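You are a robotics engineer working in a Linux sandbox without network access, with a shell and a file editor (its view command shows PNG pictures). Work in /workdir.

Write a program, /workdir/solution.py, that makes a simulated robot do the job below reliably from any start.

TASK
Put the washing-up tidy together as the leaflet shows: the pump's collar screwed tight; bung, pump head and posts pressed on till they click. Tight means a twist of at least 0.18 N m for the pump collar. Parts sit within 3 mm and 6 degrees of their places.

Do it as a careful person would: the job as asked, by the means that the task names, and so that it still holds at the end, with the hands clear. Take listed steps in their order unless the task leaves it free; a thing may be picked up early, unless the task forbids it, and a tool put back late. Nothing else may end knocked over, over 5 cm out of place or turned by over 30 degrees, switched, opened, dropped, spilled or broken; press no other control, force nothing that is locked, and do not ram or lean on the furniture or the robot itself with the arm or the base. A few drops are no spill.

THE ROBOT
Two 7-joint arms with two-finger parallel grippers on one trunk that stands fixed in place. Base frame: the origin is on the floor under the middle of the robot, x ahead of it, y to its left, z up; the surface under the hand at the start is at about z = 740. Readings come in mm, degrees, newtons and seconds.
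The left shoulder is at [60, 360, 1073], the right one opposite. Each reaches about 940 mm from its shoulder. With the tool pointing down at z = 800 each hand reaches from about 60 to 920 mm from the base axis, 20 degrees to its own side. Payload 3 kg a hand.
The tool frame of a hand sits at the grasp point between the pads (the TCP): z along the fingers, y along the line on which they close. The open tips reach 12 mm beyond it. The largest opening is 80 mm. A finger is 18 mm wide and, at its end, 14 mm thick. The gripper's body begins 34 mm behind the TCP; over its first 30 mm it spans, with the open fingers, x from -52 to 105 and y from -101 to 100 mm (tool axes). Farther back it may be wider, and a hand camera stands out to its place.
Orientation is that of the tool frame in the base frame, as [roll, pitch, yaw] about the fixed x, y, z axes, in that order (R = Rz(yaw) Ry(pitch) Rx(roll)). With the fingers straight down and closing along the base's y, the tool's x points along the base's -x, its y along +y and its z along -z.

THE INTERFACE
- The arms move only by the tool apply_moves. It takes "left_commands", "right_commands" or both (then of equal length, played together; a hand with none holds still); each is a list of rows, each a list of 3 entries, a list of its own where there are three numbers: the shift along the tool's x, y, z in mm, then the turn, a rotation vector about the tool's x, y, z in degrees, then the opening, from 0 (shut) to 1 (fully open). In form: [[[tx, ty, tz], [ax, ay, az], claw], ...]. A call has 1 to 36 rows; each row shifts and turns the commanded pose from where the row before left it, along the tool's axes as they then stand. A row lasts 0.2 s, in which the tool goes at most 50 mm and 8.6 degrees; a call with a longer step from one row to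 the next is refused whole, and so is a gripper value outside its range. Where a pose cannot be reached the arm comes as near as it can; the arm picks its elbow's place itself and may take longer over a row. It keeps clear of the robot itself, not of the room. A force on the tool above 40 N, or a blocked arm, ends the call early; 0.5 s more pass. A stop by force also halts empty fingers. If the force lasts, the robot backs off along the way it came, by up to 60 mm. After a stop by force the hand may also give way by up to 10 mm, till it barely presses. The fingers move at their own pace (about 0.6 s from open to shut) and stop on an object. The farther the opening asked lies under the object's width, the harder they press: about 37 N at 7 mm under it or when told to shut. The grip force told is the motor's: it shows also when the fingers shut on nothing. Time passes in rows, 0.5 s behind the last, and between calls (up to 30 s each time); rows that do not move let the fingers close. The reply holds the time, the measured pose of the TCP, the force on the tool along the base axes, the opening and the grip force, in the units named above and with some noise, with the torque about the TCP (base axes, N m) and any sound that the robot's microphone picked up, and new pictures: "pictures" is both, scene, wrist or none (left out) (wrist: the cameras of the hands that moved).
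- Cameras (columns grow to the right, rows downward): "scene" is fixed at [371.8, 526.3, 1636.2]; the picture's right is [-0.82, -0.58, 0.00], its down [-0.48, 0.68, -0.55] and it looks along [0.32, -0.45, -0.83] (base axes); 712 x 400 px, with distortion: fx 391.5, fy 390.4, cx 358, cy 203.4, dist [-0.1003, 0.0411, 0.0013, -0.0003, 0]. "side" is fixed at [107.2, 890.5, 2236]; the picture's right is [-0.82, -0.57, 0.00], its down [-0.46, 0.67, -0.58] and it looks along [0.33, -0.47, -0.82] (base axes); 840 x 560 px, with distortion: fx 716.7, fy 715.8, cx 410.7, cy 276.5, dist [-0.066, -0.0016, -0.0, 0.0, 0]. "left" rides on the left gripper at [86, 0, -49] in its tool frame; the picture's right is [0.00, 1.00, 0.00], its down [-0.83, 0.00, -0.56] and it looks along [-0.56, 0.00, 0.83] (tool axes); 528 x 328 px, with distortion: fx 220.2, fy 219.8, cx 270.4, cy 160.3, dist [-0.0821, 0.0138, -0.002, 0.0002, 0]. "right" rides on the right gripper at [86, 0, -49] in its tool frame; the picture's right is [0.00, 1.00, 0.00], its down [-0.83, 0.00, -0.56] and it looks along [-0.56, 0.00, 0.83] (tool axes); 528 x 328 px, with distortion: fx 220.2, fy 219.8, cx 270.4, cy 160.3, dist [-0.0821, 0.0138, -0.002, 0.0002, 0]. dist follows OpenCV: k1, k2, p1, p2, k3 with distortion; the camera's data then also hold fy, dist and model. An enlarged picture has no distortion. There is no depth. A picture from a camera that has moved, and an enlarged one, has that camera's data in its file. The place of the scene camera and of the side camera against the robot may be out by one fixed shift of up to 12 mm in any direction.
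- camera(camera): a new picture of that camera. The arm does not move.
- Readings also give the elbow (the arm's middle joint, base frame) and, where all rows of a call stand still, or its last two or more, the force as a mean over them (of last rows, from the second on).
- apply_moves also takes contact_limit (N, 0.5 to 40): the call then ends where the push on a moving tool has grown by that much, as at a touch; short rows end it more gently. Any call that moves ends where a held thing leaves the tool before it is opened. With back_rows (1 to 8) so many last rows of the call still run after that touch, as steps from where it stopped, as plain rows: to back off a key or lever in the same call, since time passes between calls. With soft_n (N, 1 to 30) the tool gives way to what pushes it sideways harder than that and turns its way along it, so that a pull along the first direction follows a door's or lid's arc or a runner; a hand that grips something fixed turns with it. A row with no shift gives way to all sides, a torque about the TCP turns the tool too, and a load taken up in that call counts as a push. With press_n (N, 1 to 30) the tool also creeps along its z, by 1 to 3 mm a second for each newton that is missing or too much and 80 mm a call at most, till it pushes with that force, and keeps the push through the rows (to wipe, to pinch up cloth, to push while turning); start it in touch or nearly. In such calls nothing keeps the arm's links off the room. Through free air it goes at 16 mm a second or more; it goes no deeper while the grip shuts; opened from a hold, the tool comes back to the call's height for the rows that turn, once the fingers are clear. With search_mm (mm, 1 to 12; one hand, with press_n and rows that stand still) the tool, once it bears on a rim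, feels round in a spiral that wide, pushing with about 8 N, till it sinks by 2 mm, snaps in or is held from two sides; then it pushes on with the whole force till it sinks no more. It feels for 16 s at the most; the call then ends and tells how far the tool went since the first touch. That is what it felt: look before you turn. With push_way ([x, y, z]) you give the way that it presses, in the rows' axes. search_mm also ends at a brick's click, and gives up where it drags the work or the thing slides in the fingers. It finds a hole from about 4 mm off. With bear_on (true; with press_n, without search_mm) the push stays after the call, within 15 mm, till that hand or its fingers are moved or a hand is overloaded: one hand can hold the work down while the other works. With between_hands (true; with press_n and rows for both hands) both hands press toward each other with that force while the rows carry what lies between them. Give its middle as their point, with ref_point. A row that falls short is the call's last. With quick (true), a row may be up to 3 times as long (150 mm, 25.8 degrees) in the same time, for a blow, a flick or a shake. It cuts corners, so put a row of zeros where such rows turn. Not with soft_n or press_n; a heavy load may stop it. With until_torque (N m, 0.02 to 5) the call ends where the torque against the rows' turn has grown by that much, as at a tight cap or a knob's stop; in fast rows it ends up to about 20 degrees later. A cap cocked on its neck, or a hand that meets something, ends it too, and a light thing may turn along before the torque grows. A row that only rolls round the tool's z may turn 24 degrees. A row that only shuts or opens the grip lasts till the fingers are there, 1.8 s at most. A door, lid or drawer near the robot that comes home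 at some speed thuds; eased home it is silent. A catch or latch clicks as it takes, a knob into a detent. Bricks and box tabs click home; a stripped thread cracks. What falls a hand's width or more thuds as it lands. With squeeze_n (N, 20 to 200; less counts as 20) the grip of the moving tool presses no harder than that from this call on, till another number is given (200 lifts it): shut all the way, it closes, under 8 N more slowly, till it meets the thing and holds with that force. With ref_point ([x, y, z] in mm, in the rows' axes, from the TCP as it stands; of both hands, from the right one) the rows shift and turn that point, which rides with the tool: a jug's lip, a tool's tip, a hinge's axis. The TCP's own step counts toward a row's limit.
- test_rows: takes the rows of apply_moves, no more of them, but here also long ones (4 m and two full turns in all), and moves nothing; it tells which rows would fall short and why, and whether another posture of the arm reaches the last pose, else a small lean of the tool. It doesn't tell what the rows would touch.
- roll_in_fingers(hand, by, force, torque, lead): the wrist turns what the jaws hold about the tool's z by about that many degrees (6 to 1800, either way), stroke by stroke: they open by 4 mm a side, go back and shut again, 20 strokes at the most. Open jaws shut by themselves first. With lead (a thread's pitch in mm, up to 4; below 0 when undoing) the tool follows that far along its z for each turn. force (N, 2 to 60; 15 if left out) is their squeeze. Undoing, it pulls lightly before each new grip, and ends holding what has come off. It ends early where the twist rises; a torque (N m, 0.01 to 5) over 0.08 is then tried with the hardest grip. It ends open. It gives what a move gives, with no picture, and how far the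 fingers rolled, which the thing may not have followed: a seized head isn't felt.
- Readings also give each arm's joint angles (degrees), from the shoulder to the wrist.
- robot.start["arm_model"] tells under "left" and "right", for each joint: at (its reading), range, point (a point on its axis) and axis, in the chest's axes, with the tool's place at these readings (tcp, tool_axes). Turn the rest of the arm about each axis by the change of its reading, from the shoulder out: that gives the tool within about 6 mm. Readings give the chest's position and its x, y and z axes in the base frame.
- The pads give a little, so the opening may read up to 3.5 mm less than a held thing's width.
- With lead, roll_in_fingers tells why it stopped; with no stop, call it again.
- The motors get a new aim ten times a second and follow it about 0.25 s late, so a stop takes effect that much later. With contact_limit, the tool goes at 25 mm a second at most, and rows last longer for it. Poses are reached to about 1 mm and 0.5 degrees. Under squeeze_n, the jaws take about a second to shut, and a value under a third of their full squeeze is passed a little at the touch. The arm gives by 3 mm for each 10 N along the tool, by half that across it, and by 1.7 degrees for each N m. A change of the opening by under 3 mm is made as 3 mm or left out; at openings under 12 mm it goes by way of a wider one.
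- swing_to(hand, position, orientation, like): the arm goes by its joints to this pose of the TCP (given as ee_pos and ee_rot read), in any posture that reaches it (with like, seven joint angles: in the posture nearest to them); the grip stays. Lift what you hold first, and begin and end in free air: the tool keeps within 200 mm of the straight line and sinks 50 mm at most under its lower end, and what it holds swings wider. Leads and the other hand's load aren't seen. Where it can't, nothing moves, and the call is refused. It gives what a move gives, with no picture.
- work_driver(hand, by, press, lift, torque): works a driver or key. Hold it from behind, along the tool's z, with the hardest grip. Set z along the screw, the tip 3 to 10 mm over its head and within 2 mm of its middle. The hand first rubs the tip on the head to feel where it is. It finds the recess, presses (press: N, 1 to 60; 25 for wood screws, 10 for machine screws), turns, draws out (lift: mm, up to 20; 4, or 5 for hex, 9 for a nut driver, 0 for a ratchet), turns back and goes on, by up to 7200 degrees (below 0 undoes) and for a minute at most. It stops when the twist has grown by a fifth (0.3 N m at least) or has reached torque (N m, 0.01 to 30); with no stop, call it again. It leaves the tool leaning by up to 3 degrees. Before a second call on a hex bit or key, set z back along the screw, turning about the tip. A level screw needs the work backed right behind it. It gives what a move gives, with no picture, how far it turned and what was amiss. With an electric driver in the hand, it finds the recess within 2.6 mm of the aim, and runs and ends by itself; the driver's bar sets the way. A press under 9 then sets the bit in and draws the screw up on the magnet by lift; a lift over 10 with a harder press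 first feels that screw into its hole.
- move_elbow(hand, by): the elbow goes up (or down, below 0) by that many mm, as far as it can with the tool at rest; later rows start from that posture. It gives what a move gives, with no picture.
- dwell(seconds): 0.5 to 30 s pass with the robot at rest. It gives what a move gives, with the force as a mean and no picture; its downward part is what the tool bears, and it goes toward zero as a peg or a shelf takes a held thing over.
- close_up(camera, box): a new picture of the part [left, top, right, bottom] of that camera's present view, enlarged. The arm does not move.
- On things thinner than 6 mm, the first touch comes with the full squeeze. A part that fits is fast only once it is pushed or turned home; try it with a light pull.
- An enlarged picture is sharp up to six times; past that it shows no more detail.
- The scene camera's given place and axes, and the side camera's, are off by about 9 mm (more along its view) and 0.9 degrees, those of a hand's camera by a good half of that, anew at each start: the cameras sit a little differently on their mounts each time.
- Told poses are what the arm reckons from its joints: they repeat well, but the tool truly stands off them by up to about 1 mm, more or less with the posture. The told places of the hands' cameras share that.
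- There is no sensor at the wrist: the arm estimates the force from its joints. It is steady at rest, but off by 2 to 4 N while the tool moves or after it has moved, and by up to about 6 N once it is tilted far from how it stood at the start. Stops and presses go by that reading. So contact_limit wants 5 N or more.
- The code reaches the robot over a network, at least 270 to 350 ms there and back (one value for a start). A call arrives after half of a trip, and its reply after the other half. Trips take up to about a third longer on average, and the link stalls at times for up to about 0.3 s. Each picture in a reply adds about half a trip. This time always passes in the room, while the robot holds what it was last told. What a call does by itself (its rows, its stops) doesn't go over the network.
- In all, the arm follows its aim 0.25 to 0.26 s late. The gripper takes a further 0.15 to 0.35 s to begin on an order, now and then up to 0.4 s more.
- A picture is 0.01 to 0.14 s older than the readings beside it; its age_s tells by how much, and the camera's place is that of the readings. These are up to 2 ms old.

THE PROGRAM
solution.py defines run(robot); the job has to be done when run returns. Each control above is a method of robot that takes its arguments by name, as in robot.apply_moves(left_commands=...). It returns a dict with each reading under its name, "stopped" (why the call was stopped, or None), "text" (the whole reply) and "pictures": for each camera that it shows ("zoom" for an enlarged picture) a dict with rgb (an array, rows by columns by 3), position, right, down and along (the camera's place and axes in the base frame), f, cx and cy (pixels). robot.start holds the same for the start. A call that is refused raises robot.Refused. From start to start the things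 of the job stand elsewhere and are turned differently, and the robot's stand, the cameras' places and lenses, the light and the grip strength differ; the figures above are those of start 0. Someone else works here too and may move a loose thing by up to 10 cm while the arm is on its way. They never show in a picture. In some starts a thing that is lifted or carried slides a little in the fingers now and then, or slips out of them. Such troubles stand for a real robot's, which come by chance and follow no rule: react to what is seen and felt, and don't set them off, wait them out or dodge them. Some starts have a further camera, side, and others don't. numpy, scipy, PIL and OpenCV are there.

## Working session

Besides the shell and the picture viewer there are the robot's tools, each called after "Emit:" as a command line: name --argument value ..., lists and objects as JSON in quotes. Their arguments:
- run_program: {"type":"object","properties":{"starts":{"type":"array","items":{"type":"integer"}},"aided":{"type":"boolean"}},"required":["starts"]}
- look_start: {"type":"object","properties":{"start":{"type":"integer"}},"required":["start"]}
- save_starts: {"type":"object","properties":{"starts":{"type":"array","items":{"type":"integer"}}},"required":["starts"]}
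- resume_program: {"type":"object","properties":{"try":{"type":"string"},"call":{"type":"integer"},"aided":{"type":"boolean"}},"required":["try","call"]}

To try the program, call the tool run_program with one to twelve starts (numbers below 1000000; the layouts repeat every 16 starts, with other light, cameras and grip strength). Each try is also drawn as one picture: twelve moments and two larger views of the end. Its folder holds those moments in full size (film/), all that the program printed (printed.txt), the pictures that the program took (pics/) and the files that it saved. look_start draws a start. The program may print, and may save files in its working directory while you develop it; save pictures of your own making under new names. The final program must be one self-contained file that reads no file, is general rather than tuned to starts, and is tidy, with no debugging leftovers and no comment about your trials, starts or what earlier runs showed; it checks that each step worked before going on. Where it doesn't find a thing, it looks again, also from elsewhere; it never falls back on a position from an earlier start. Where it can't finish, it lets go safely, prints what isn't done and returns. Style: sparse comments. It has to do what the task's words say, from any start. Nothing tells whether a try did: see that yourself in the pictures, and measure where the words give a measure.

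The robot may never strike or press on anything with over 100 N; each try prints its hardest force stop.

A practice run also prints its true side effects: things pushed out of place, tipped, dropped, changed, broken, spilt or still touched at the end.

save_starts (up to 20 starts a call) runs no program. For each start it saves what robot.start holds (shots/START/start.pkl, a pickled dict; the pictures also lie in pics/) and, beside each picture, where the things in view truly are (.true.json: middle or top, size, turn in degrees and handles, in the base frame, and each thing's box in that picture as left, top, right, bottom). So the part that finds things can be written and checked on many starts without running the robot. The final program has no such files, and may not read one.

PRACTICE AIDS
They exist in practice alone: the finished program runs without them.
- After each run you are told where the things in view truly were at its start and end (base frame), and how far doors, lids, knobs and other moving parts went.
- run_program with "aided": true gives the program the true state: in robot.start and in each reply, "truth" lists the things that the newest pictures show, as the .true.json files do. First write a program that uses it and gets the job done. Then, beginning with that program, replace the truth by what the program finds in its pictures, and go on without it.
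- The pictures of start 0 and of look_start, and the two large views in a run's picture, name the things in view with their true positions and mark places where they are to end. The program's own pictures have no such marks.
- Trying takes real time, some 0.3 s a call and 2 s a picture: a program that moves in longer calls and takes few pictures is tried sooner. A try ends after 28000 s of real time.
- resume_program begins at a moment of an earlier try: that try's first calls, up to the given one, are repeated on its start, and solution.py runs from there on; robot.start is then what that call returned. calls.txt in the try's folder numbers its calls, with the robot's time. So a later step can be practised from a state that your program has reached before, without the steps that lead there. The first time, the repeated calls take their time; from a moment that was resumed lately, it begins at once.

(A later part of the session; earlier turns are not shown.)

```bash
cd /workdir && cut -c1-210 runs/014_start24/log.txt | head -330
```

```text
   0    0 survey
  38   30   search = (0.87 <600.3 -49.2 739.6 t0.0 y-3.2>) base [4s]
  38   30   calibrate <600.3 -49.2 739.6 t0.0 y-3.2> (320) 14
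  58   71   calibrate = <596.6 -48.1 740.0 t0.0 y-3.3>  
  58   71   refit leaflet 0.85/0.72 moved [-0.7  1.8  0.4 -0.1 -0.  -0.1]
  58   71   search = (0.93 <640.4 302.4 740.1 t0.1 y-91.9>) pump tray [3s]
  58   71   search = (0.88 <625.1 -393.7 740.2 t0.0 y-82.3>) rail tray 
  58   71   search = (1.07 <854.4 212.6 741.7 t0.1 y96.4>) flask 
  58   71   search = (1.20 <697.8 -180.6 740.1 t0.1 y7.5>) cup 
  58   71   search = (1.12 <604.0 -353.8 745.0 t0.0 y97.6>) divider 
  58   71   search = (1.11 <614.8 -433.0 745.0 t0.1 y97.9>) divider 
  58   71   search = (1.08 <713.2 250.4 750.2 t0.0 y7.5>) tube 
  58   71   search = (1.14 <617.1 343.7 745.0 t0.0 y7.5>) collar 
  58   71   search = (1.03 <644.0 239.1 745.0 t0.0 y3.6>) head 
  58   71   search = (1.10 <607.8 235.3 745.0 t0.0 y7.5>) bung 
  58   71   search = (1.06 <722.5 -408.3 745.0 t0.2 y7.5>) post [3s]
  58   71   search = (1.02 <729.7 -462.7 745.0 t0.1 y7.5>) post [2s]
  58   71   search = (1.05 <466.8 -252.9 740.8 t2.0 y17.5>) bar 
  58   71 survey = None 
            base<596.6 -48.1 740.0 t0.0 y-3.3>
            leaflet<917.8 -225.3 740.4 t0.1 y-90.1>
            pump tray<640.4 302.4 740.1 t0.1 y-91.9>
            rail tray<625.1 -393.7 740.2 t0.0 y-82.3>
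            flask<854.4 212.6 741.7 t0.1 y96.4>
            cup<697.8 -180.6 740.1 t0.1 y7.5>
            divider<604.0 -353.8 745.0 t0.0 y97.6>
            divider<614.8 -433.0 745.0 t0.1 y97.9>
            tube<713.2 250.4 750.2 t0.0 y7.5>
            collar<617.1 343.7 745.0 t0.0 y7.5>
            head<644.0 239.1 745.0 t0.0 y3.6>
            bung<607.8 235.3 745.0 t0.0 y7.5>
            post<722.5 -408.3 745.0 t0.2 y7.5>
            post<729.7 -462.7 745.0 t0.1 y7.5>
            bar<466.8 -252.9 740.8 t2.0 y17.5>
            [ 1.7  3.6 -5.6  0.1  0.2 -0. ] [ 0.2  0.  -1.7  0.4  0.2  0.1] [24s]
  58   71 centre_base
  58   71   pick base<596.6 -48.1 740.0 t0.0 y-3.3> Move(0.7 right w69 <620.8 -61.5 775.0 t10.0 y176.7> -> <490.0 0.0 740.0 t0.0 y90.0>)
  61   96       refit base 0.78/0.83 moved [-0.5 -0.  -0.2 -0.  -0.   0.1]
  61   96     sight = True base<596.1 -48.1 739.8 t0.0 y-3.2> truth-est [-0.1  0.1 -0.3] tilt 0 dyaw 0.2 
  67  104     ~ apply 9 [620.8 -61.  775.5] F [3.7, 1.4, 1.3] T -0.03 w 80.1   
  69  108   pick = None w 69.0 
  69  108   set_down right (<490.0 0.0 740.0 t0.0 y90.0>)
  69  108     bring right (<490.0 0.0 740.0 t0.0 y90.0>) 24
  71  113     bring = <490.0 0.0 740.0 t0.0 y90.0>  
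  72  113     inspect = v32 base<490.4 -0.2 763.6 t0.2 y90.0> held [-0.6 -0.6 -0.2  0.1 -0.1  0.2] m 0.76 truth-est [-0.5  0.2 -0.2] tilt 0 dyaw -0.0 
  74  118     ~ apply 6.5 [501.7  25.7 775.7] F [0.9, -0.9, -4.5] T -0.05 w 69.0   stopped in row 9 (right hand): the force on the tool changed by as muc
  77  122       refit base 0.81/0.77 moved [ 0.6 -0.1 -0.  -0.  -0.  -0. ]
  77  122     sight = True base<490.2 0.7 739.7 t0.2 y89.9> truth-est [-0.3  0.3 -0.2] tilt 0 dyaw 0.1 
  77  122 recalibrate
  77  122   calibrate <490.2 0.7 739.7 t0.2 y89.9> (175 300) 5
 117  192   calibrate = <490.0 0.7 740.0 t0.0 y90.0>  [4s]
 117  192 recalibrate = None [1.22, 4.63, -6.04, 0.28, 0.33, -0.17] [0.69, 1.07, -1.81, 0.6, 0.06, 0.0]truth-est [ 0.   0.3 -0.5] tilt 0 dyaw 0.0 [4s]
 117  192 fit_part 0
 117  192   fitting = (Move(0.3 left w14 <607.8 235.3 769.0 t0.0 y-172.5> -> <502.0 0.7 753.5 t0.0 y-90.0>) True)  
 117  192   pick bung<607.8 235.3 745.0 t0.0 y7.5> Move(0.3 left w14 <607.8 235.3 769.0 t0.0 y-172.5> -> <502.0 0.7 753.5 t0.0 y-90.0>)
 122  207       refit bung 0.72/0.90 moved [ 0.2 -0.2  0.1 -0.  -0.  -0. ]
 122  207     sight = True bung<608.0 235.2 745.1 t0.0 y7.5> truth-est [-0.  -0.2  0.9] tilt 0 dyaw 5.5 
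 128  215     ~ apply 9 [608.4 234.6 768.4] F [0.4, 0.1, -0.2] T 0.22 w 27.6   
 130  219   pick = None w 12.9 
 130  219   insert left bung
 130  219     bring left (<502.0 0.7 753.5 t0.0 y90.0>) 19.20
 132  224     bring = <502.0 0.7 753.5 t0.0 y-15.0>  
 133  224     inspect = v47 bung<502.7 -0.2 773.3 t0.5 y-14.8> held [0.2 0.3 0.2 0.2 0.5 0. ] m 0.65 truth-est [-0.8  0.2  0.7] tilt 0 dyaw 5.8 
 133  224       refit base 0.81/0.80 moved [-0.2  0.2  0.  -0.1  0.  -0. ]
 133  224     sight = True base<489.8 0.5 740.0 t0.1 y90.0> truth-est [ 0.2  0.4 -0.6] tilt 0 dyaw 0.0 
 135  228     ~ apply 8 [501.5   0.2 787. ] F [0.9, -0.8, 0.9] T 0.12 w 13.5   
 136  230     ~ apply 11 [502.8  -0.1 780.6] F [0.0, -0.2, 2.2] T 0.19 w 13.5   stopped in row 8 (left hand): the force on the tool changed by as much
 136  230   press left 8 28
 137  234     ~ apply 28 [502.5   0.5 776.5] F [-0.8, 1.7, 2.1] T 0.15 w 13.5 snap  stopped in row 14 (left hand): the force on the tool changed by as muc
 137  234   press = True  
 139  237   secure 0
 140  237     height = 0.76 bung<501.8 0.7 754.3 t0.1 y-14.8> m 0.71 truth-est [ 0.2  0.3 -0.3] tilt 1 dyaw 4.8 
 140  237 fit_part = True  
 140  237 fit_part 1
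 140  237   fitting = (Move(6.0 left w56 <854.3 212.7 813.7 t20.1 y-173.6> -> <501.7 -87.5 753.1 t0.1 y-0.0>) True)  
 140  237   pick flask<854.4 212.6 741.7 t0.1 y96.4> Move(6.0 left w56 <854.3 212.7 813.7 t20.1 y-173.6> -> <501.7 -87.5 753.1 t0.1 y-0.0>)
 143  243       refit flask 0.48/0.65 moved [ 0.4  1.7 -0.1 -0.  -0.  -2.8]
 143  243     sight = False flask<854.4 212.6 741.7 t0.1 y96.4> truth-est [-0.3  0.4 -2.4] tilt 0 dyaw -0.4 
 143  243     seek flask<854.4 212.6 741.7 t0.1 y96.4>
 149  254       search = (1.08 <854.5 213.2 738.7 t0.0 y6.2>) flask 
 149  254     TROUBLE the flask was not where it had been seen
 149  254 fit_part 1
 149  254   fitting = (Move(6.2 left w56 <854.5 213.3 810.7 t10.0 y-173.8> -> <501.7 -87.5 753.1 t0.1 y-90.0>) True)  
 149  254   pick flask<854.5 213.2 738.7 t0.0 y6.2> Move(6.2 left w56 <854.5 213.3 810.7 t10.0 y-173.8> -> <501.7 -87.5 753.1 t0.1 y-90.0>)
 152  260       refit flask 0.75/0.67 moved [-0.1  0.  -0.  -0.  -0.   0.6]
 152  260     sight = True flask<854.4 213.2 738.7 t0.1 y6.8> truth-est [-0.4 -0.2  0.7] tilt 0 dyaw -0.8 
 158  268     ~ apply 9 [854.9 213.1 810.3] F [-0.8, -0.6, 0.4] T 0.17 w 69.9   
 160  272   pick = None w 56.1 
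 160  272   insert left flask
 160  272     bring left (<501.7 -87.5 753.1 t0.1 y90.0>) 34
 162  279     bring = <501.7 -87.5 753.1 t0.1 y-90.0>  
 163  279     inspect = v53 flask<502.4 -87.7 786.0 t0.3 y-90.4> held [-0.   0.1 -0.5  0.   0.1 -0.2] m 0.84 truth-est [-0.2  0.9  1.3] tilt 0 dyaw -0.6 
 163  279       refit base 0.76/0.76 moved [ 0.4  0.3 -0.1  0.  -0.   0.1]
 163  279     sight = True base<489.5 1.0 740.0 t0.1 y90.1> truth-est [ 0.5  0.  -0.5] tilt 0 dyaw -0.1 
 165  282     ~ apply 8 [501.5 -87.6 850.1] F [0.3, -0.4, -3.1] T 0.11 w 55.8   
 170  288     ~ apply 11 [502.2 -88.  823.6] F [-0.4, -1.1, 1.7] T 0.02 w 55.8   
 172  292   secure 1
 173  292     height = -1.37 flask<501.8 -87.3 751.6 t0.1 y-91.3> m 0.82 truth-est [0.3 1.2 0.7] tilt 0 dyaw 1.3 
 173  292 fit_part = True  
 173  292 fit_part 2
 173  292   fitting = (Move(1.3 left w15 <713.2 250.4 850.2 t0.0 y127.5> -> <501.6 -87.1 767.0 t0.1 y15.1>) True)  
 173  292   pick tube<713.2 250.4 750.2 t0.0 y7.5> Move(1.3 left w15 <713.2 250.4 850.2 t0.0 y127.5> -> <501.6 -87.1 767.0 t0.1 y15.1>)
 176  299       refit tube 0.80/0.86 moved [-0.1  0.4  0.   0.  -0.  -0. ]
 176  299     sight = True tube<713.0 250.8 750.3 t0.0 y7.5> truth-est [ 0.  -0.8 -1.3] tilt 0 dyaw 5.5 
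 182  307     ~ apply 9 [713.  250.1 850. ] F [0.6, -1.2, -0.2] T 0.17 w 28.5   
 184  311   pick = None w 13.8 
 184  311   insert left tube
 184  311     bring left (<501.6 -87.1 767.0 t0.1 y90.1>) 94
 186  318     bring = <501.6 -87.1 767.0 t0.1 y30.1>  
 187  318     inspect = v56 tube<503.9 -88.0 860.9 t1.1 y30.2> held [ 1.1 -0.8 -0.9 -0.7 -0.7  0. ] m 0.68 truth-est [ 0.2 -0.6 -0.9] tilt 0 dyaw 4.8 
 187  318       refit flask 0.79/0.47 moved [-0.3  0.7 -0.   0.   0.   1.8]
 187  318     sight = True flask<502.5 -87.0 751.6 t0.1 y-89.5> truth-est [-0.4  0.9  0.7] tilt 0 dyaw -0.5 
 189  321     ~ apply 8 [503.8 -87.6 952.7] F [0.8, -1.4, -0.8] T 0.14 w 13.8   
 194  331     ~ apply 11 [503.3 -88.3 868.3] F [-1.6, 0.1, 0.2] T 0.15 w 13.8   stopped in row 23 (left hand): the force on the tool changed by as muc
 196  334   secure 2
 197  334     height = 2.05 tube<502.2 -87.2 769.1 t0.3 y30.1> m 0.79 truth-est [ 0.8 -0.5 -2.1] tilt 0 dyaw 4.9 
 197  334 fit_part = True  [3s]
 197  334 fit_part 3
 197  334   fitting = (Move(1.9 left w36 <617.1 343.7 763.5 t0.0 y67.5> -> <502.3 -86.8 847.0 t0.1 y75.1>) True)  [2s]
 197  334   pick collar<617.1 343.7 745.0 t0.0 y7.5> Move(1.9 left w36 <617.1 343.7 763.5 t0.0 y67.5> -> <502.3 -86.8 847.0 t0.1 y75.1>)
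 200  342       refit collar 0.92/0.74 moved [-1.3  0.3 -0.  -0.   0.   0. ]
 200  342     sight = True collar<615.8 343.9 745.0 t0.0 y7.5> truth-est [ 0.2  0.1 -0. ] tilt 0 dyaw -1.5 
 206  351     ~ apply 9 [616.2 343.6 763. ] F [1.6, 1.1, 1.6] T 0.16 w 49.8   
 208  355   pick = None w 35.1 
 208  355   insert left collar
 208  355     bring left (<502.3 -86.8 847.0 t0.1 y90.1>) 52
 210  363     bring = <502.3 -86.8 847.0 t0.1 y30.1>  
 211  363     inspect = v59 collar<502.3 -87.7 898.4 t0.4 y30.0> held [-0.  -0.3 -0.3 -0.4  0.2 -0. ] m 0.82 truth-est [-0.3  0.6  0.6] tilt 0 dyaw -1.0 
 211  363       refit flask 0.86/0.69 moved [ 1.3  0.1  0.1 -0.  -0.  -0.3]
 211  363     sight = True flask<502.6 -88.3 751.7 t0.1 y-89.8> truth-est [-0.6  0.2  0.6] tilt 0 dyaw -0.2 
 213  366     ~ apply 8 [502.2 -88.3 907.2] F [1.9, 0.7, 0.9] T 0.18 w 35.1   
 218  374     ~ apply 11 [502.1 -88.1 864.7] F [-1.3, 1.7, 4.1] T 0.08 w 35.1   
 220  378   secure 3
 221  378     height = 8.72 collar<502.6 -88.2 846.7 t0.5 y30.0> m 0.81 truth-est [0.4 0.1 0.3] tilt 0 dyaw -1.0 
 221  378     screw 3
 226  391         refit collar 0.82/0.42 moved [ 0.5  0.   0.   0.1 -0.  -0. ]
 226  391       sight = True collar<503.0 -87.9 846.7 t0.5 y30.0> truth-est [ 0.  -0.2  0.3] tilt 0 dyaw -1.0 
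 232  428       ~ roll_  [502.3 -87.9 863.5] F [0.9, 1.7, 0.3] T -0.11 w 53.4  360.0 
 238  465       ~ roll_  [502.6 -86.8 859.7] F [1.7, 0.5, 1.8] T -0.04 w 53.7  360.0 
 244  493       ~ roll_  [502.6 -87.5 856.7] F [3.1, 0.4, 1.1] T -0.06 w 53.4  360.0 
 250  517       ~ roll_  [502.4 -87.8 856.7] F [2.9, -1.4, -0.5] T -0.12 w 53.4  11.0 the twist at the wrist rose to the torque asked for
 265  536     height = -0.45 collar<502.3 -87.6 837.6 t0.2 y30.0> m 0.94 truth-est [-0.3 -0.3  0.4] tilt 0 dyaw 5.0 
 265  536 fit_part = True  [6s]
 265  536 fit_part 4
 265  536   fitting = (Move(2.8 left w26 <644.0 239.1 768.0 t10.0 y63.6> -> <502.3 -87.8 874.0 t0.1 y90.1>) True)  
 265  536   pick head<644.0 239.1 745.0 t0.0 y3.6> Move(2.8 left w26 <644.0 239.1 768.0 t10.0 y63.6> -> <502.3 -87.8 874.0 t0.1 y90.1>)
 270  550       refit head 0.73/0.62 moved [-1.   0.3 -0.2 -0.  -0.   0.2]
 270  550     sight = True head<642.9 239.2 744.8 t0.0 y3.8> truth-est [0.2 0.8 0.2] tilt 0 dyaw 0.2 
 276  559     ~ apply 9 [643.  239.6 768.3] F [-0.5, -1.6, 0.5] T 0.17 w 40.2   
 278  562   pick = None w 24.6 
 278  562   insert left head
 278  562     bring left (<502.3 -87.8 874.0 t0.1 y90.1>) 25
 280  570     bring = <502.3 -87.8 874.0 t0.1 y90.1>  
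 281  570     inspect = v64 head<502.8 -88.5 897.8 t0.4 y89.7> held [-0.8 -1.4 -1.1  0.3 -0.4 -0.2] m 0.71 truth-est [-1.9  0.6  1.2] tilt 0 dyaw 0.3 
 281  570       refit tube 0.73/0.77 moved [-0.9  0.7  0.  -0.  -0.   0. ]
 281  570     sight = True tube<501.1 -87.1 769.1 t0.3 y30.1> truth-est [ 0.9 -0.6 -2.1] tilt 0 dyaw 3.9 
 283  572     ~ apply 8 [498.9 -86.3 914.6] F [0.2, 1.3, 0.1] T 0.32 w 24.6   
 288  580     ~ apply 11 [500.2 -87.1 897.3] F [2.0, -0.9, 6.6] T 0.12 w 24.6   
 288  580   press left 8 28
 289  583     ~ apply 28 [501.5 -88.3 894.1] F [-3.2, 5.5, 31.7] T 0.08 w 24.6 snap  
 290  585   press = True  
 292  588   secure 4
 293  588     height = -1.92 head<501.7 -87.9 872.1 t0.3 y90.9> m 0.73 truth-est [-0.8  0.6  0.9] tilt 0 dyaw 0.1 
 293  588 fit_part = True  
 293  588 fit_part 5
 293  588   fitting = (Move(13.1 right w62 <602.6 -343.0 801.0 t47.0 y-82.4> -> <501.5 -24.0 753.0 t0.1 y90.1>) True)  
 293  588     TROUBLE the divider lies where neither hand can take it
 293  588   pick divider<604.0 -353.8 745.0 t0.0 y97.6> Move(13.1 right w62 <602.6 -343.0 801.0 t47.0 y-82.4> -> <501.5 -24.0 753.0 t0.1 y90.1>)
 298  605       refit divider 0.66/0.93 moved [-0.8  0.2 -0.2  0.1  0.2  0.1]
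 298  605     sight = True divider<603.9 -354.7 744.8 t0.2 y97.7> truth-est [-0.9  0.5  0.8] tilt 0 dyaw 0.3 
 304  614     ~ apply 9 [ 602.1 -344.4  800.3] F [-1.2, 0.5, -0.2] T 0.31 w 76.2   
 306  618   pick = None w 61.5 
 306  618   insert right divider
 306  618     bring right (<501.5 -24.0 753.0 t0.1 y90.1>) 36
 308  626     bring = <501.5 -24.0 753.0 t0.1 y90.1>  
 309  626     inspect = v67 divider<502.2 -24.9 789.5 t1.1 y90.0> held [-1.5 -0.2  0.6  0.   1.3  0. ] m 0.82 truth-est [-0.1  1.3  0.1] tilt 0 dyaw 0.0 
 309  626       refit base 0.71/0.81 moved [-0.3 -0.8  0.1  0.   0.   0.1]
 309  626     sight = True base<490.3 0.7 740.0 t0.1 y90.2> truth-est [-0.3  0.3 -0.6] tilt 0 dyaw -0.2 
 311  629     ~ apply 8 [502.7 -13.9 834.8] F [-2.3, -1.2, 0.2] T 0.35 w 61.5   
 316  636     ~ apply 11 [501.8 -14.4 808.3] F [-0.7, -1.0, 1.0] T 0.23 w 61.5   stopped in row 8 (right hand): the force on the tool changed by as muc
 318  639   secure 5
 319  639     height = 2.66 divider<502.5 -25.1 755.7 t0.6 y90.2> m 0.62 truth-est [-0.5  0.4 -2.1] tilt 3 dyaw -0.2 
 319  639     TROUBLE the divider is not home
 319  639 fit_part 5
 319  639   fitting = (Move(4.3 left w62 <502.4 -25.7 810.7 t19.4 y90.1> -> <502.4 -24.2 753.1 t0.1 y90.2>) True)  
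 319  639   fitting = (Move(15.9 right w62 <613.3 -422.2 801.0 t47.1 y-82.1> -> <502.4 -24.2 753.1 t0.1 y90.2>) True)  
 319  639   pick divider<502.5 -25.1 755.7 t0.6 y90.2> Move(4.3 left w62 <502.4 -25.7 810.7 t19.4 y90.1> -> <502.4 -24.2 753.1 t0.1 y90.2>)
 324  654       refit divider 0.71/0.86 moved [ 2.8  1.6 -0.4 -0.1  0.  -0.3]
 324  654     sight = True divider<501.0 -22.3 755.4 t0.6 y89.9> truth-est [ 1.1 -2.4 -1.8] tilt 3 dyaw 0.1 
 330  663     ~ apply 9 [500.7 -22.1 809.3] F [0.4, -0.7, -1.4] T 0.11 w 75.6   
 332  667   pick = None w 61.5 
 332  667   insert left divider
 332  667     bring left (<502.4 -24.2 753.1 t0.1 y90.2>) 36
 334  670     bring = <502.4 -24.2 753.1 t0.1 y90.2>  
 335  670     inspect = v70 divider<501.9 -25.8 786.3 t0.1 y90.6> held [-2.2 -0.1 -2.   0.  -0.   0.2] m 0.87 truth-est [ 0.1 -0.3  0.3] tilt 2 dyaw 0.4 
 335  670       refit base 0.73/0.90 moved [ 0.3  0.5  0.3  0.   0.  -0. ]
 335  670     sight = True base<489.7 1.0 740.3 t0.1 y90.2> truth-est [ 0.3 -0.  -0.9] tilt 0 dyaw -0.2 
 337  673     ~ apply 8 [500.6 -21.3 835.8] F [1.5, 0.5, -0.6] T 0.15 w 61.5   
 342  680     ~ apply 11 [501.9 -21.2 809.3] F [-2.2, -1.7, 8.7] T 0.02 w 61.5   
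 344  684   secure 5
 345  684     height = -0.04 divider<502.1 -24.2 753.3 t1.7 y89.9> m 0.89 truth-est [-0.1  0.1  0.3] tilt 3 dyaw 0.1 
 345  684 fit_part = True  
 345  684 fit_part 6
 345  684   fitting = (Move(15.9 right w62 <613.3 -422.2 801.0 t47.1 y-82.1> -> <501.6 26.1 753.3 t0.1 y90.2>) True)  
 345  684   pick divider<614.8 -433.0 745.0 t0.1 y97.9> Move(15.9 right w62 <613.3 -422.2 801.0 t47.1 y-82.1> -> <501.6 26.1 753.3 t0.1 y90.2>)
 350  699       refit divider 0.71/0.92 moved [-0.8 -0.2 -0.3 -0.1  0.1 -0. ]
 350  699     sight = True divider<615.2 -433.8 744.7 t0.2 y97.8> truth-est [-1.1  0.7  0.9] tilt 0 dyaw 0.2 
 356  708     ~ apply 9 [ 613.2 -422.5  800.1] F [-1.2, -1.0, -1.0] T 0.27 w 76.5   
 358  712   pick = None w 61.5 
 358  712   insert right divider
 358  712     bring right (<501.6 26.1 753.3 t0.1 y90.2>) 36
 360  720     bring = <501.6 26.1 753.3 t0.1 y90.2>  
 361  720     inspect = v73 divider<502.4 24.2 788.3 t1.8 y90.1> held [-1.6 -0.8  0.5 -0.1  1.6 -0. ] m 0.79 truth-est [-0.4  0.8  0.3] tilt 0 dyaw -0.1 
 361  720       refit base 0.64/0.81 moved [-0.2 -0.5 -0.1  0.   0.  -0. ]
 361  720     sight = True base<490.3 0.8 740.2 t0.1 y90.2> truth-est [-0.3  0.1 -0.7] tilt 0 dyaw -0.2 
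 363  724     ~ apply 8 [502.2  37.2 835.7] F [-0.6, -0.3, -0.5] T 0.18 w 61.5   
 368  730     ~ apply 11 [501.3  36.7 808.6] F [-2.0, -2.2, 2.7] T 0.22 w 61.5   stopped in row 8 (right hand): the force on the tool changed by as muc
 370  734   secure 6
 371  734     height = -0.62 divider<502.2 25.9 752.6 t0.7 y90.3> m 0.66 truth-est [-0.8  0.   1. ] tilt 0 dyaw -0.3 
 371  734 fit_part = True  
 371  734 fit_part 7
 371  734   fitting = (Move(0.1 right w52 <697.7 -180.6 802.1 t0.1 y-172.5> -> <501.9 88.9 753.1 t0.1 y90.2>) True)  
 371  734   pick cup<697.8 -180.6 740.1 t0.1 y7.5> Move(0.1 right w52 <697.7 -180.6 802.1 t0.1 y-172.5> -> <501.9 88.9 753.1 t0.1 y90.2>)
 374  741       refit cup 0.93/0.49 moved [-0.3  0.2 -0.3 -0.1  0.1  0. ]
 374  741     sight = True cup<697.5 -180.4 739.8 t0.1 y7.5> truth-est [-0.5  0.4  0.2] tilt 0 dyaw -5.5 
 380  749     ~ apply 9 [ 697.3 -180.8  801.4] F [1.8, -0.1, 0.4] T 0.03 w 66.3   
 382  753   pick = None w 50.7 
 382  753   insert right cup
 382  753     bring right (<501.9 88.9 753.1 t0.1 y90.2>) 23
 384  760     bring = <501.9 88.9 753.1 t0.1 y90.2>  
 385  760     inspect = v76 cup<502.3 88.6 775.1 t0.4 y89.9> held [-0.5 -0.4 -0.4  0.   0.2  0. ] m 0.95 truth-est [-0.2  0.2  0.9] tilt 0 dyaw -5.9 
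 385  760       refit base 0.82/0.59 moved [ 0.1  0.2 -0.   0.  -0.  -0. ]
 385  760     sight = True base<490.1 0.9 740.2 t0.1 y90.2> truth-est [-0.1  0.  -0.7] tilt 0 dyaw -0.2 
 387  763     ~ apply 8 [501.2  88.6 828.6] F [-0.9, -1.7, 0.2] T -0.01 w 50.7   
 392  770     ~ apply 11 [501.5  90.  814.4] F [0.4, -2.9, 7.9] T -0.11 w 50.7   
 394  774   secure 7
 395  774     height = -0.78 cup<502.3 89.3 752.3 t0.7 y89.9> m 0.99 truth-est [-0.2  0.3  0.7] tilt 0 dyaw -5.9 
 395  774 fit_part = True  
 395  774 fit_part 8
 395  774   fitting = (Move(1.8 right w13 <722.2 -408.6 884.0 t0.2 y-97.5> -> <448.4 -104.2 753.9 t0.1 y15.2>) True)  [2s]
 395  774   fitting = (Move(1.8 right w13 <729.6 -462.7 884.0 t0.1 y-172.5> -> <448.4 -104.2 753.9 t0.1 y90.2>) True)  
 395  774   pick post<729.7 -462.7 745.0 t0.1 y7.5> Move(1.8 right w13 <729.6 -462.7 884.0 t0.1 y-172.5> -> <448.4 -104.2 753.9 t0.1 y90.2>)
 398  784       refit post 0.79/0.58 moved [ 0.3 -0.4 -0.1 -0.1 -0.   0. ]
 398  784     sight = True post<730.1 -463.1 744.9 t0.1 y7.5> truth-est [ 0.  -0.   0.6] tilt 0 dyaw 0.5 
 404  792     ~ apply 9 [ 730.2 -462.4  884.3] F [0.4, 0.8, -0.3] T 0.01 w 26.7   
 406  796   pick = None w 12.3 
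 406  796   insert right post
 406  796     bring right (<448.4 -104.2 753.9 t0.1 y90.2>) 25
 408  804     bring = <448.4 -104.2 753.9 t0.1 y90.2>  
 409  804     inspect = v79 post<449.6 -101.1 777.1 t1.1 y90.0> held [ 3.5 -0.3 -1.  -0.1 -1.2  0. ] m 0.87 truth-est [-0.2 -1.4  2.4] tilt 0 dyaw -0.0 
 409  804       refit base 0.58/0.35 moved [-0.  -0.6  0.  -0.   0.  -0.4]
 409  804     sight = True base<490.7 0.9 740.2 t0.1 y89.8> truth-est [-0.7  0.1 -0.8] tilt 0 dyaw 0.2 
 411  807     ~ apply 8 [ 448.  -103.9  910.1] F [2.2, 1.2, -1.1] T -0.02 w 12.3   
 412  809     ~ apply 11 [ 447.7 -103.7  905. ] F [1.0, -0.3, 1.3] T 0.01 w 12.3   stopped in row 6 (right hand): the force on the tool changed by as muc
 414  811     inspect = v80 post<447.2 -106.5 768.9 t1.3 y90.0> held [ 0.7  0.5 -1.5  0.2 -0.1  0. ] m 0.90 truth-est [-0.7 -1.2  2.6] tilt 2 dyaw -0.0 
 414  811       refit base 0.58/0.37 moved [-0.7  0.6  0.   0.   0.   0.3]
 414  811     sight = True base<490.1 0.2 740.3 t0.2 y90.1> truth-est [-0.1  0.7 -0.8] tilt 0 dyaw -0.1 
 416  813     ~ apply 8 [ 448.1 -104.8  910.4] F [2.4, 0.7, 0.2] T 0.03 w 12.3   
 421  820     ~ apply 11 [ 448.9 -103.9  892.9] F [0.7, -0.2, 6.4] T 0.03 w 12.3   
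 421  820   press right 8 28
 422  823     ~ apply 28 [ 448.1 -103.7  890.6] F [-1.8, 2.3, -1.7] T 0.01 w 12.3 snap  stopped in row 11 (right hand): the force on the tool changed by as mu
 422  823   press = True  
 424  827   secure 8
 425  827     height = -2.64 post<448.6 -104.7 751.4 t0.4 y90.0> m 0.91 truth-est [-0.5  0.2  3.1] tilt 0 dyaw -0.0 
 425  827 fit_part = True  [5s]
 425  827 fit_part 9
 425  827   fitting = (Move(2.1 right w13 <722.2 -408.6 884.0 t0.2 y-172.5> -> <447.9 105.2 753.4 t0.2 y90.1>) True)  [2s]
 425  827   pick post<722.5 -408.3 745.0 t0.2 y7.5> Move(2.1 right w13 <722.2 -408.6 884.0 t0.2 y-172.5> -> <447.9 105.2 753.4 t0.2 y90.1>)
 428  834       refit post 0.77/0.69 moved [-0.2 -0.1 -0.  -0.1  0.   0. ]
 428  834     sight = True post<722.3 -408.4 745.0 t0.1 y7.5> truth-est [-0.1 -0.6  0.5] tilt 0 dyaw 0.5 
 434  843     ~ apply 9 [ 722.3 -408.   884.4] F [-0.2, -0.1, 1.9] T 0.05 w 26.1   
 436  846   pick = None w 12.3 
 436  846   insert right post
 436  846     bring right (<447.9 105.2 753.4 t0.2 y90.1>) 25
 439  857     bring = <447.9 105.2 753.4 t0.2 y165.1>  
 440  857     inspect = v83 post<444.9 106.7 778.2 t1.2 y165.2> held [ 3.3 -0.6 -1.2 -0.2 -1.5  0. ] m 0.87 truth-est [ 1.4 -0.1  2.3] tilt 0 dyaw 0.8 
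 440  857       refit base 0.52/0.76 moved [ 0.9 -0.4 -0.  -0.  -0.   0.1]
 440  857     sight = True base<490.5 1.2 740.3 t0.2 y90.2> truth-est [-0.5 -0.2 -0.8] tilt 0 dyaw -0.2 
 442  861     ~ apply 8 [447.3 107.  910.4] F [1.7, 0.4, -0.2] T 0.13 w 12.3   
 447  867     ~ apply 11 [447.8 107.2 905.1] F [1.2, 1.2, 0.0] T 0.09 w 12.3   stopped in row 7 (right hand): the force on the tool changed by as muc
 449  868     inspect = v84 post<447.9 106.1 769.6 t0.5 y165.2> held [ 3.5 -0.3 -1.1 -0.  -1.4  0. ] m 0.85 truth-est [ 1.3 -0.8  1.9] tilt 2 dyaw 0.8 
 449  868       refit base 0.50/0.78 moved [-0.1  0.1 -0.  -0.  -0.   0. ]
 449  868     sight = False base<490.5 1.2 740.3 t0.2 y90.2> truth-est [-0.5 -0.2 -0.8] tilt 0 dyaw -0.2 
 449  868     TROUBLE the base is not where it was
 449  868 set_down right (<690.0 126.5 746.5 t90.0 y0.0> <649.2 115.6 746.5 t90.0 y30.0> <619.4 85.8 746.5 t90.0 y60.0> <608.5 45.0 746.5 t90.0 y90.0>)
 449  868   bring right (<690.0 126.5 746.5 t90.0 y0.0> <649.2 115.6 746.5 t90.0 y30.0> <619.4 85.8 746.5 t90.0 y60.0> <608.5 45.0 746.5 t90.0 y90.0>) 24
 449  868     TROUBLE the post cannot be put down as it is held
 449  868 set_down right (<690.0 45.0 740.0 t0.5 y165.2> <690.0 45.0 740.0 t0.5 y-149.8> <690.0 45.0 740.0 t0.5 y-104.8> <690.0 45.0 740.0 t0.5 y-59.8>)
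 449  868   bring right (<690.0 45.0 740.0 t0.5 y165.2> <690.0 45.0 740.0 t0.5 y-149.8> <690.0 45.0 740.0 t0.5 y-104.8> <690.0 45.0 740.0 t0.5 y-59.8>) 24
 451  875   bring = <690.0 45.0 740.0 t0.5 y135.2>  
 452  875   inspect = v85 post<691.4 44.3 764.4 t0.4 y135.5> held [ 1.2 -0.6 -1.5 -0.1 -0.3  0. ] m 0.90 truth-est [-0.1 -0.8  2.1] tilt 1 dyaw 0.5 
 454  880   ~ apply 6.5 [691.2  44.7 878.1] F [1.2, -1.3, 5.7] T 0.12 w 12.3   
 457  884     refit post 0.86/0.17 moved [-1.  -0.1 -0.2  0.1 -0.  -0. ]
 457  884   sight = True post<691.6 45.8 739.9 t0.6 y135.5> truth-est [-1.1 -0.1 -0.4] tilt 0 dyaw 0.5 
 457  884 seek base<490.5 1.2 740.3 t0.2 y90.2>
 465  902   search = (0.93 <489.8 0.6 739.6 t0.0 y90.2>) base 
 465  902 fit_part 9
 465  902   fitting = (Move(1.8 left w13 <692.4 44.6 878.9 t0.6 y45.5> -> <447.4 105.5 753.1 t0.0 y-179.8>) True)  [3s]
 465  902   pick post<691.6 45.8 739.9 t0.6 y135.5> Move(1.8 left w13 <692.4 44.6 878.9 t0.6 y45.5> -> <447.4 105.5 753.1 t0.0 y-179.8>)
 466  902     test_rows left hand would fall short: row 22 (row 22: the arm is stretched; short by 8.0 mm and 4.0 degrees; another posture of the arm reaches the last pose)
 466  902     TROUBLE the left arm cannot get to [693.  44. 949.]
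 466  902 fit_part 9
 466  902   fitting = (Move(1.8 left w13 <692.4 44.6 878.9 t0.6 y60.5> -> <447.4 105.5 753.1 t0.0 y165.2>) True)  [3s]
 466  902   pick post<691.6 45.8 739.9 t0.6 y135.5> Move(1.8 left w13 <692.4 44.6 878.9 t0.6 y60.5> -> <447.4 105.5 753.1 t0.0 y165.2>)
 467  902     test_rows left hand would fall short: row 22 (row 22: the arm is stretched; short by 9.0 mm and 3.0 degrees; another posture of the arm reaches the last pose)
 467  902     TROUBLE the left arm cannot get to [693.  44. 949.]
 467  902 fit_part 9
 467  902   fitting = (Move(1.8 left w13 <692.4 44.6 878.9 t0.6 y165.5> -> <447.4 105.5 753.1 t0.0 y60.2>) True)  [3s]
 467  902   pick post<691.6 45.8 739.9 t0.6 y135.5> Move(1.8 left w13 <692.4 44.6 878.9 t0.6 y165.5> -> <447.4 105.5 753.1 t0.0 y60.2>)
 468  902     test_rows left hand would fall short: row 22 (row 22: the arm is stretched; short by 9.0 mm and 1.0 degrees; another posture of the arm reaches the last pose)
 468  902     TROUBLE the left arm cannot get to [693.  44. 949.]
 468  902 fit_part 9
 468  902   fitting = (Move(1.8 left w13 <692.4 44.6 878.9 t0.6 y105.5> -> <447.4 105.5 753.1 t0.0 y120.2>) True)  [3s]
 468  902   pick post<691.6 45.8 739.9 t0.6 y135.5> Move(1.8 left w13 <692.4 44.6 878.9 t0.6 y105.5> -> <447.4 105.5 753.1 t0.0 y120.2>)
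 469  902     test_rows left hand would fall short: row 22 (row 22: the arm is stretched; short by 8.0 mm and 2.0 degrees; another posture of the arm reaches the last pose)
 469  902     TROUBLE the left arm cannot get to [693.  44. 949.]
 469  902 fit_part 9
 469  902   fitting = (Move(1.8 left w13 <692.4 44.6 878.9 t0.6 y135.5> -> <447.4 105.5 753.1 t0.0 y90.2>) True)  [3s]
 469  902   pick post<691.6 45.8 739.9 t0.6 y135.5> Move(1.8 left w13 <692.4 44.6 878.9 t0.6 y135.5> -> <447.4 105.5 753.1 t0.0 y90.2>)
 470  902     test_rows left hand would fall short: row 22 (row 22: the arm is stretched; short by 9.0 mm and 2.0 degrees; another posture of the arm reaches the last pose)
 470  902     TROUBLE the left arm cannot get to [693.  44. 949.]
 470  902 fit_part 9
 470  902   fitting = (Move(1.8 left w13 <692.4 44.6 878.9 t0.6 y150.5> -> <447.4 105.5 753.1 t0.0 y75.2>) True)  [3s]
 470  902   pick post<691.6 45.8 739.9 t0.6 y135.5> Move(1.8 left w13 <692.4 44.6 878.9 t0.6 y150.5> -> <447.4 105.5 753.1 t0.0 y75.2>)
 471  902     test_rows left hand would fall short: row 22 (row 22: the arm is stretched; short by 8.0 mm and 1.0 degrees; another posture of the arm reaches the last pose)
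 471  902     TROUBLE the left arm cannot get to [693.  44. 949.]
 471  902 fit_part 9
 471  902   fitting = (Move(1.8 left w13 <692.4 44.6 878.9 t0.6 y90.5> -> <447.4 105.5 753.1 t0.0 y135.2>) True)  [3s]
 471  902   pick post<691.6 45.8 739.9 t0.6 y135.5> Move(1.8 left w13 <692.4 44.6 878.9 t0.6 y90.5> -> <447.4 105.5 753.1 t0.0 y135.2>)
 472  902     test_rows left hand would fall short: row 22 (row 22: the arm is stretched; short by 8.0 mm and 2.0 degrees; another posture of the arm reaches the last pose)
```

View /workdir/runs/014_start24/film.png

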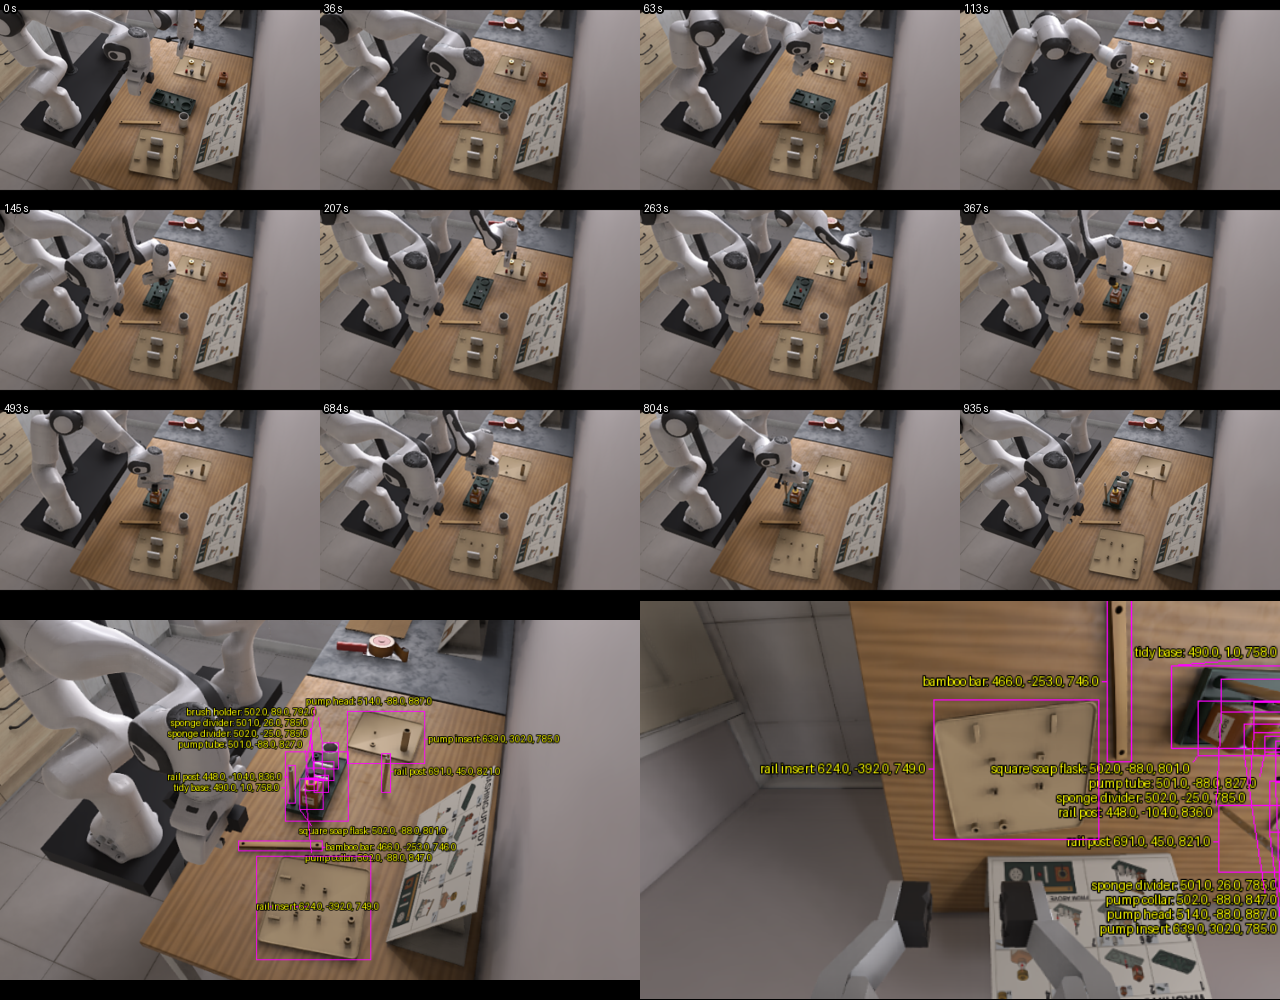

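```bash
cd /workdir && cat > sv.py <<'EOF'
import sys,glob,cv2,numpy as np
d=glob.glob(f'/workdir/runs/{sys.argv[1]}*')[0]; ims=[cv2.imread(f'{d}/v{int(n):03d}.png') for n in sys.argv[2:]]
ims=[i for i in ims if i is not None]; cols=2 if len(ims)<=4 else 3
if cols==3: ims=[cv2.resize(i,None,fx=.8,fy=.8,interpolation=cv2.INTER_AREA) for i in ims]
while len(ims)%cols: ims.append(ims[0]*0)
cv2.imwrite('/workdir/v/a.png',np.vstack([np.hstack(ims[i:i+cols]) for i in range(0,len(ims),cols)]))
EOF
python3 sv.py 014 49 64 68 79 81 84
```

```text
(no output)
```

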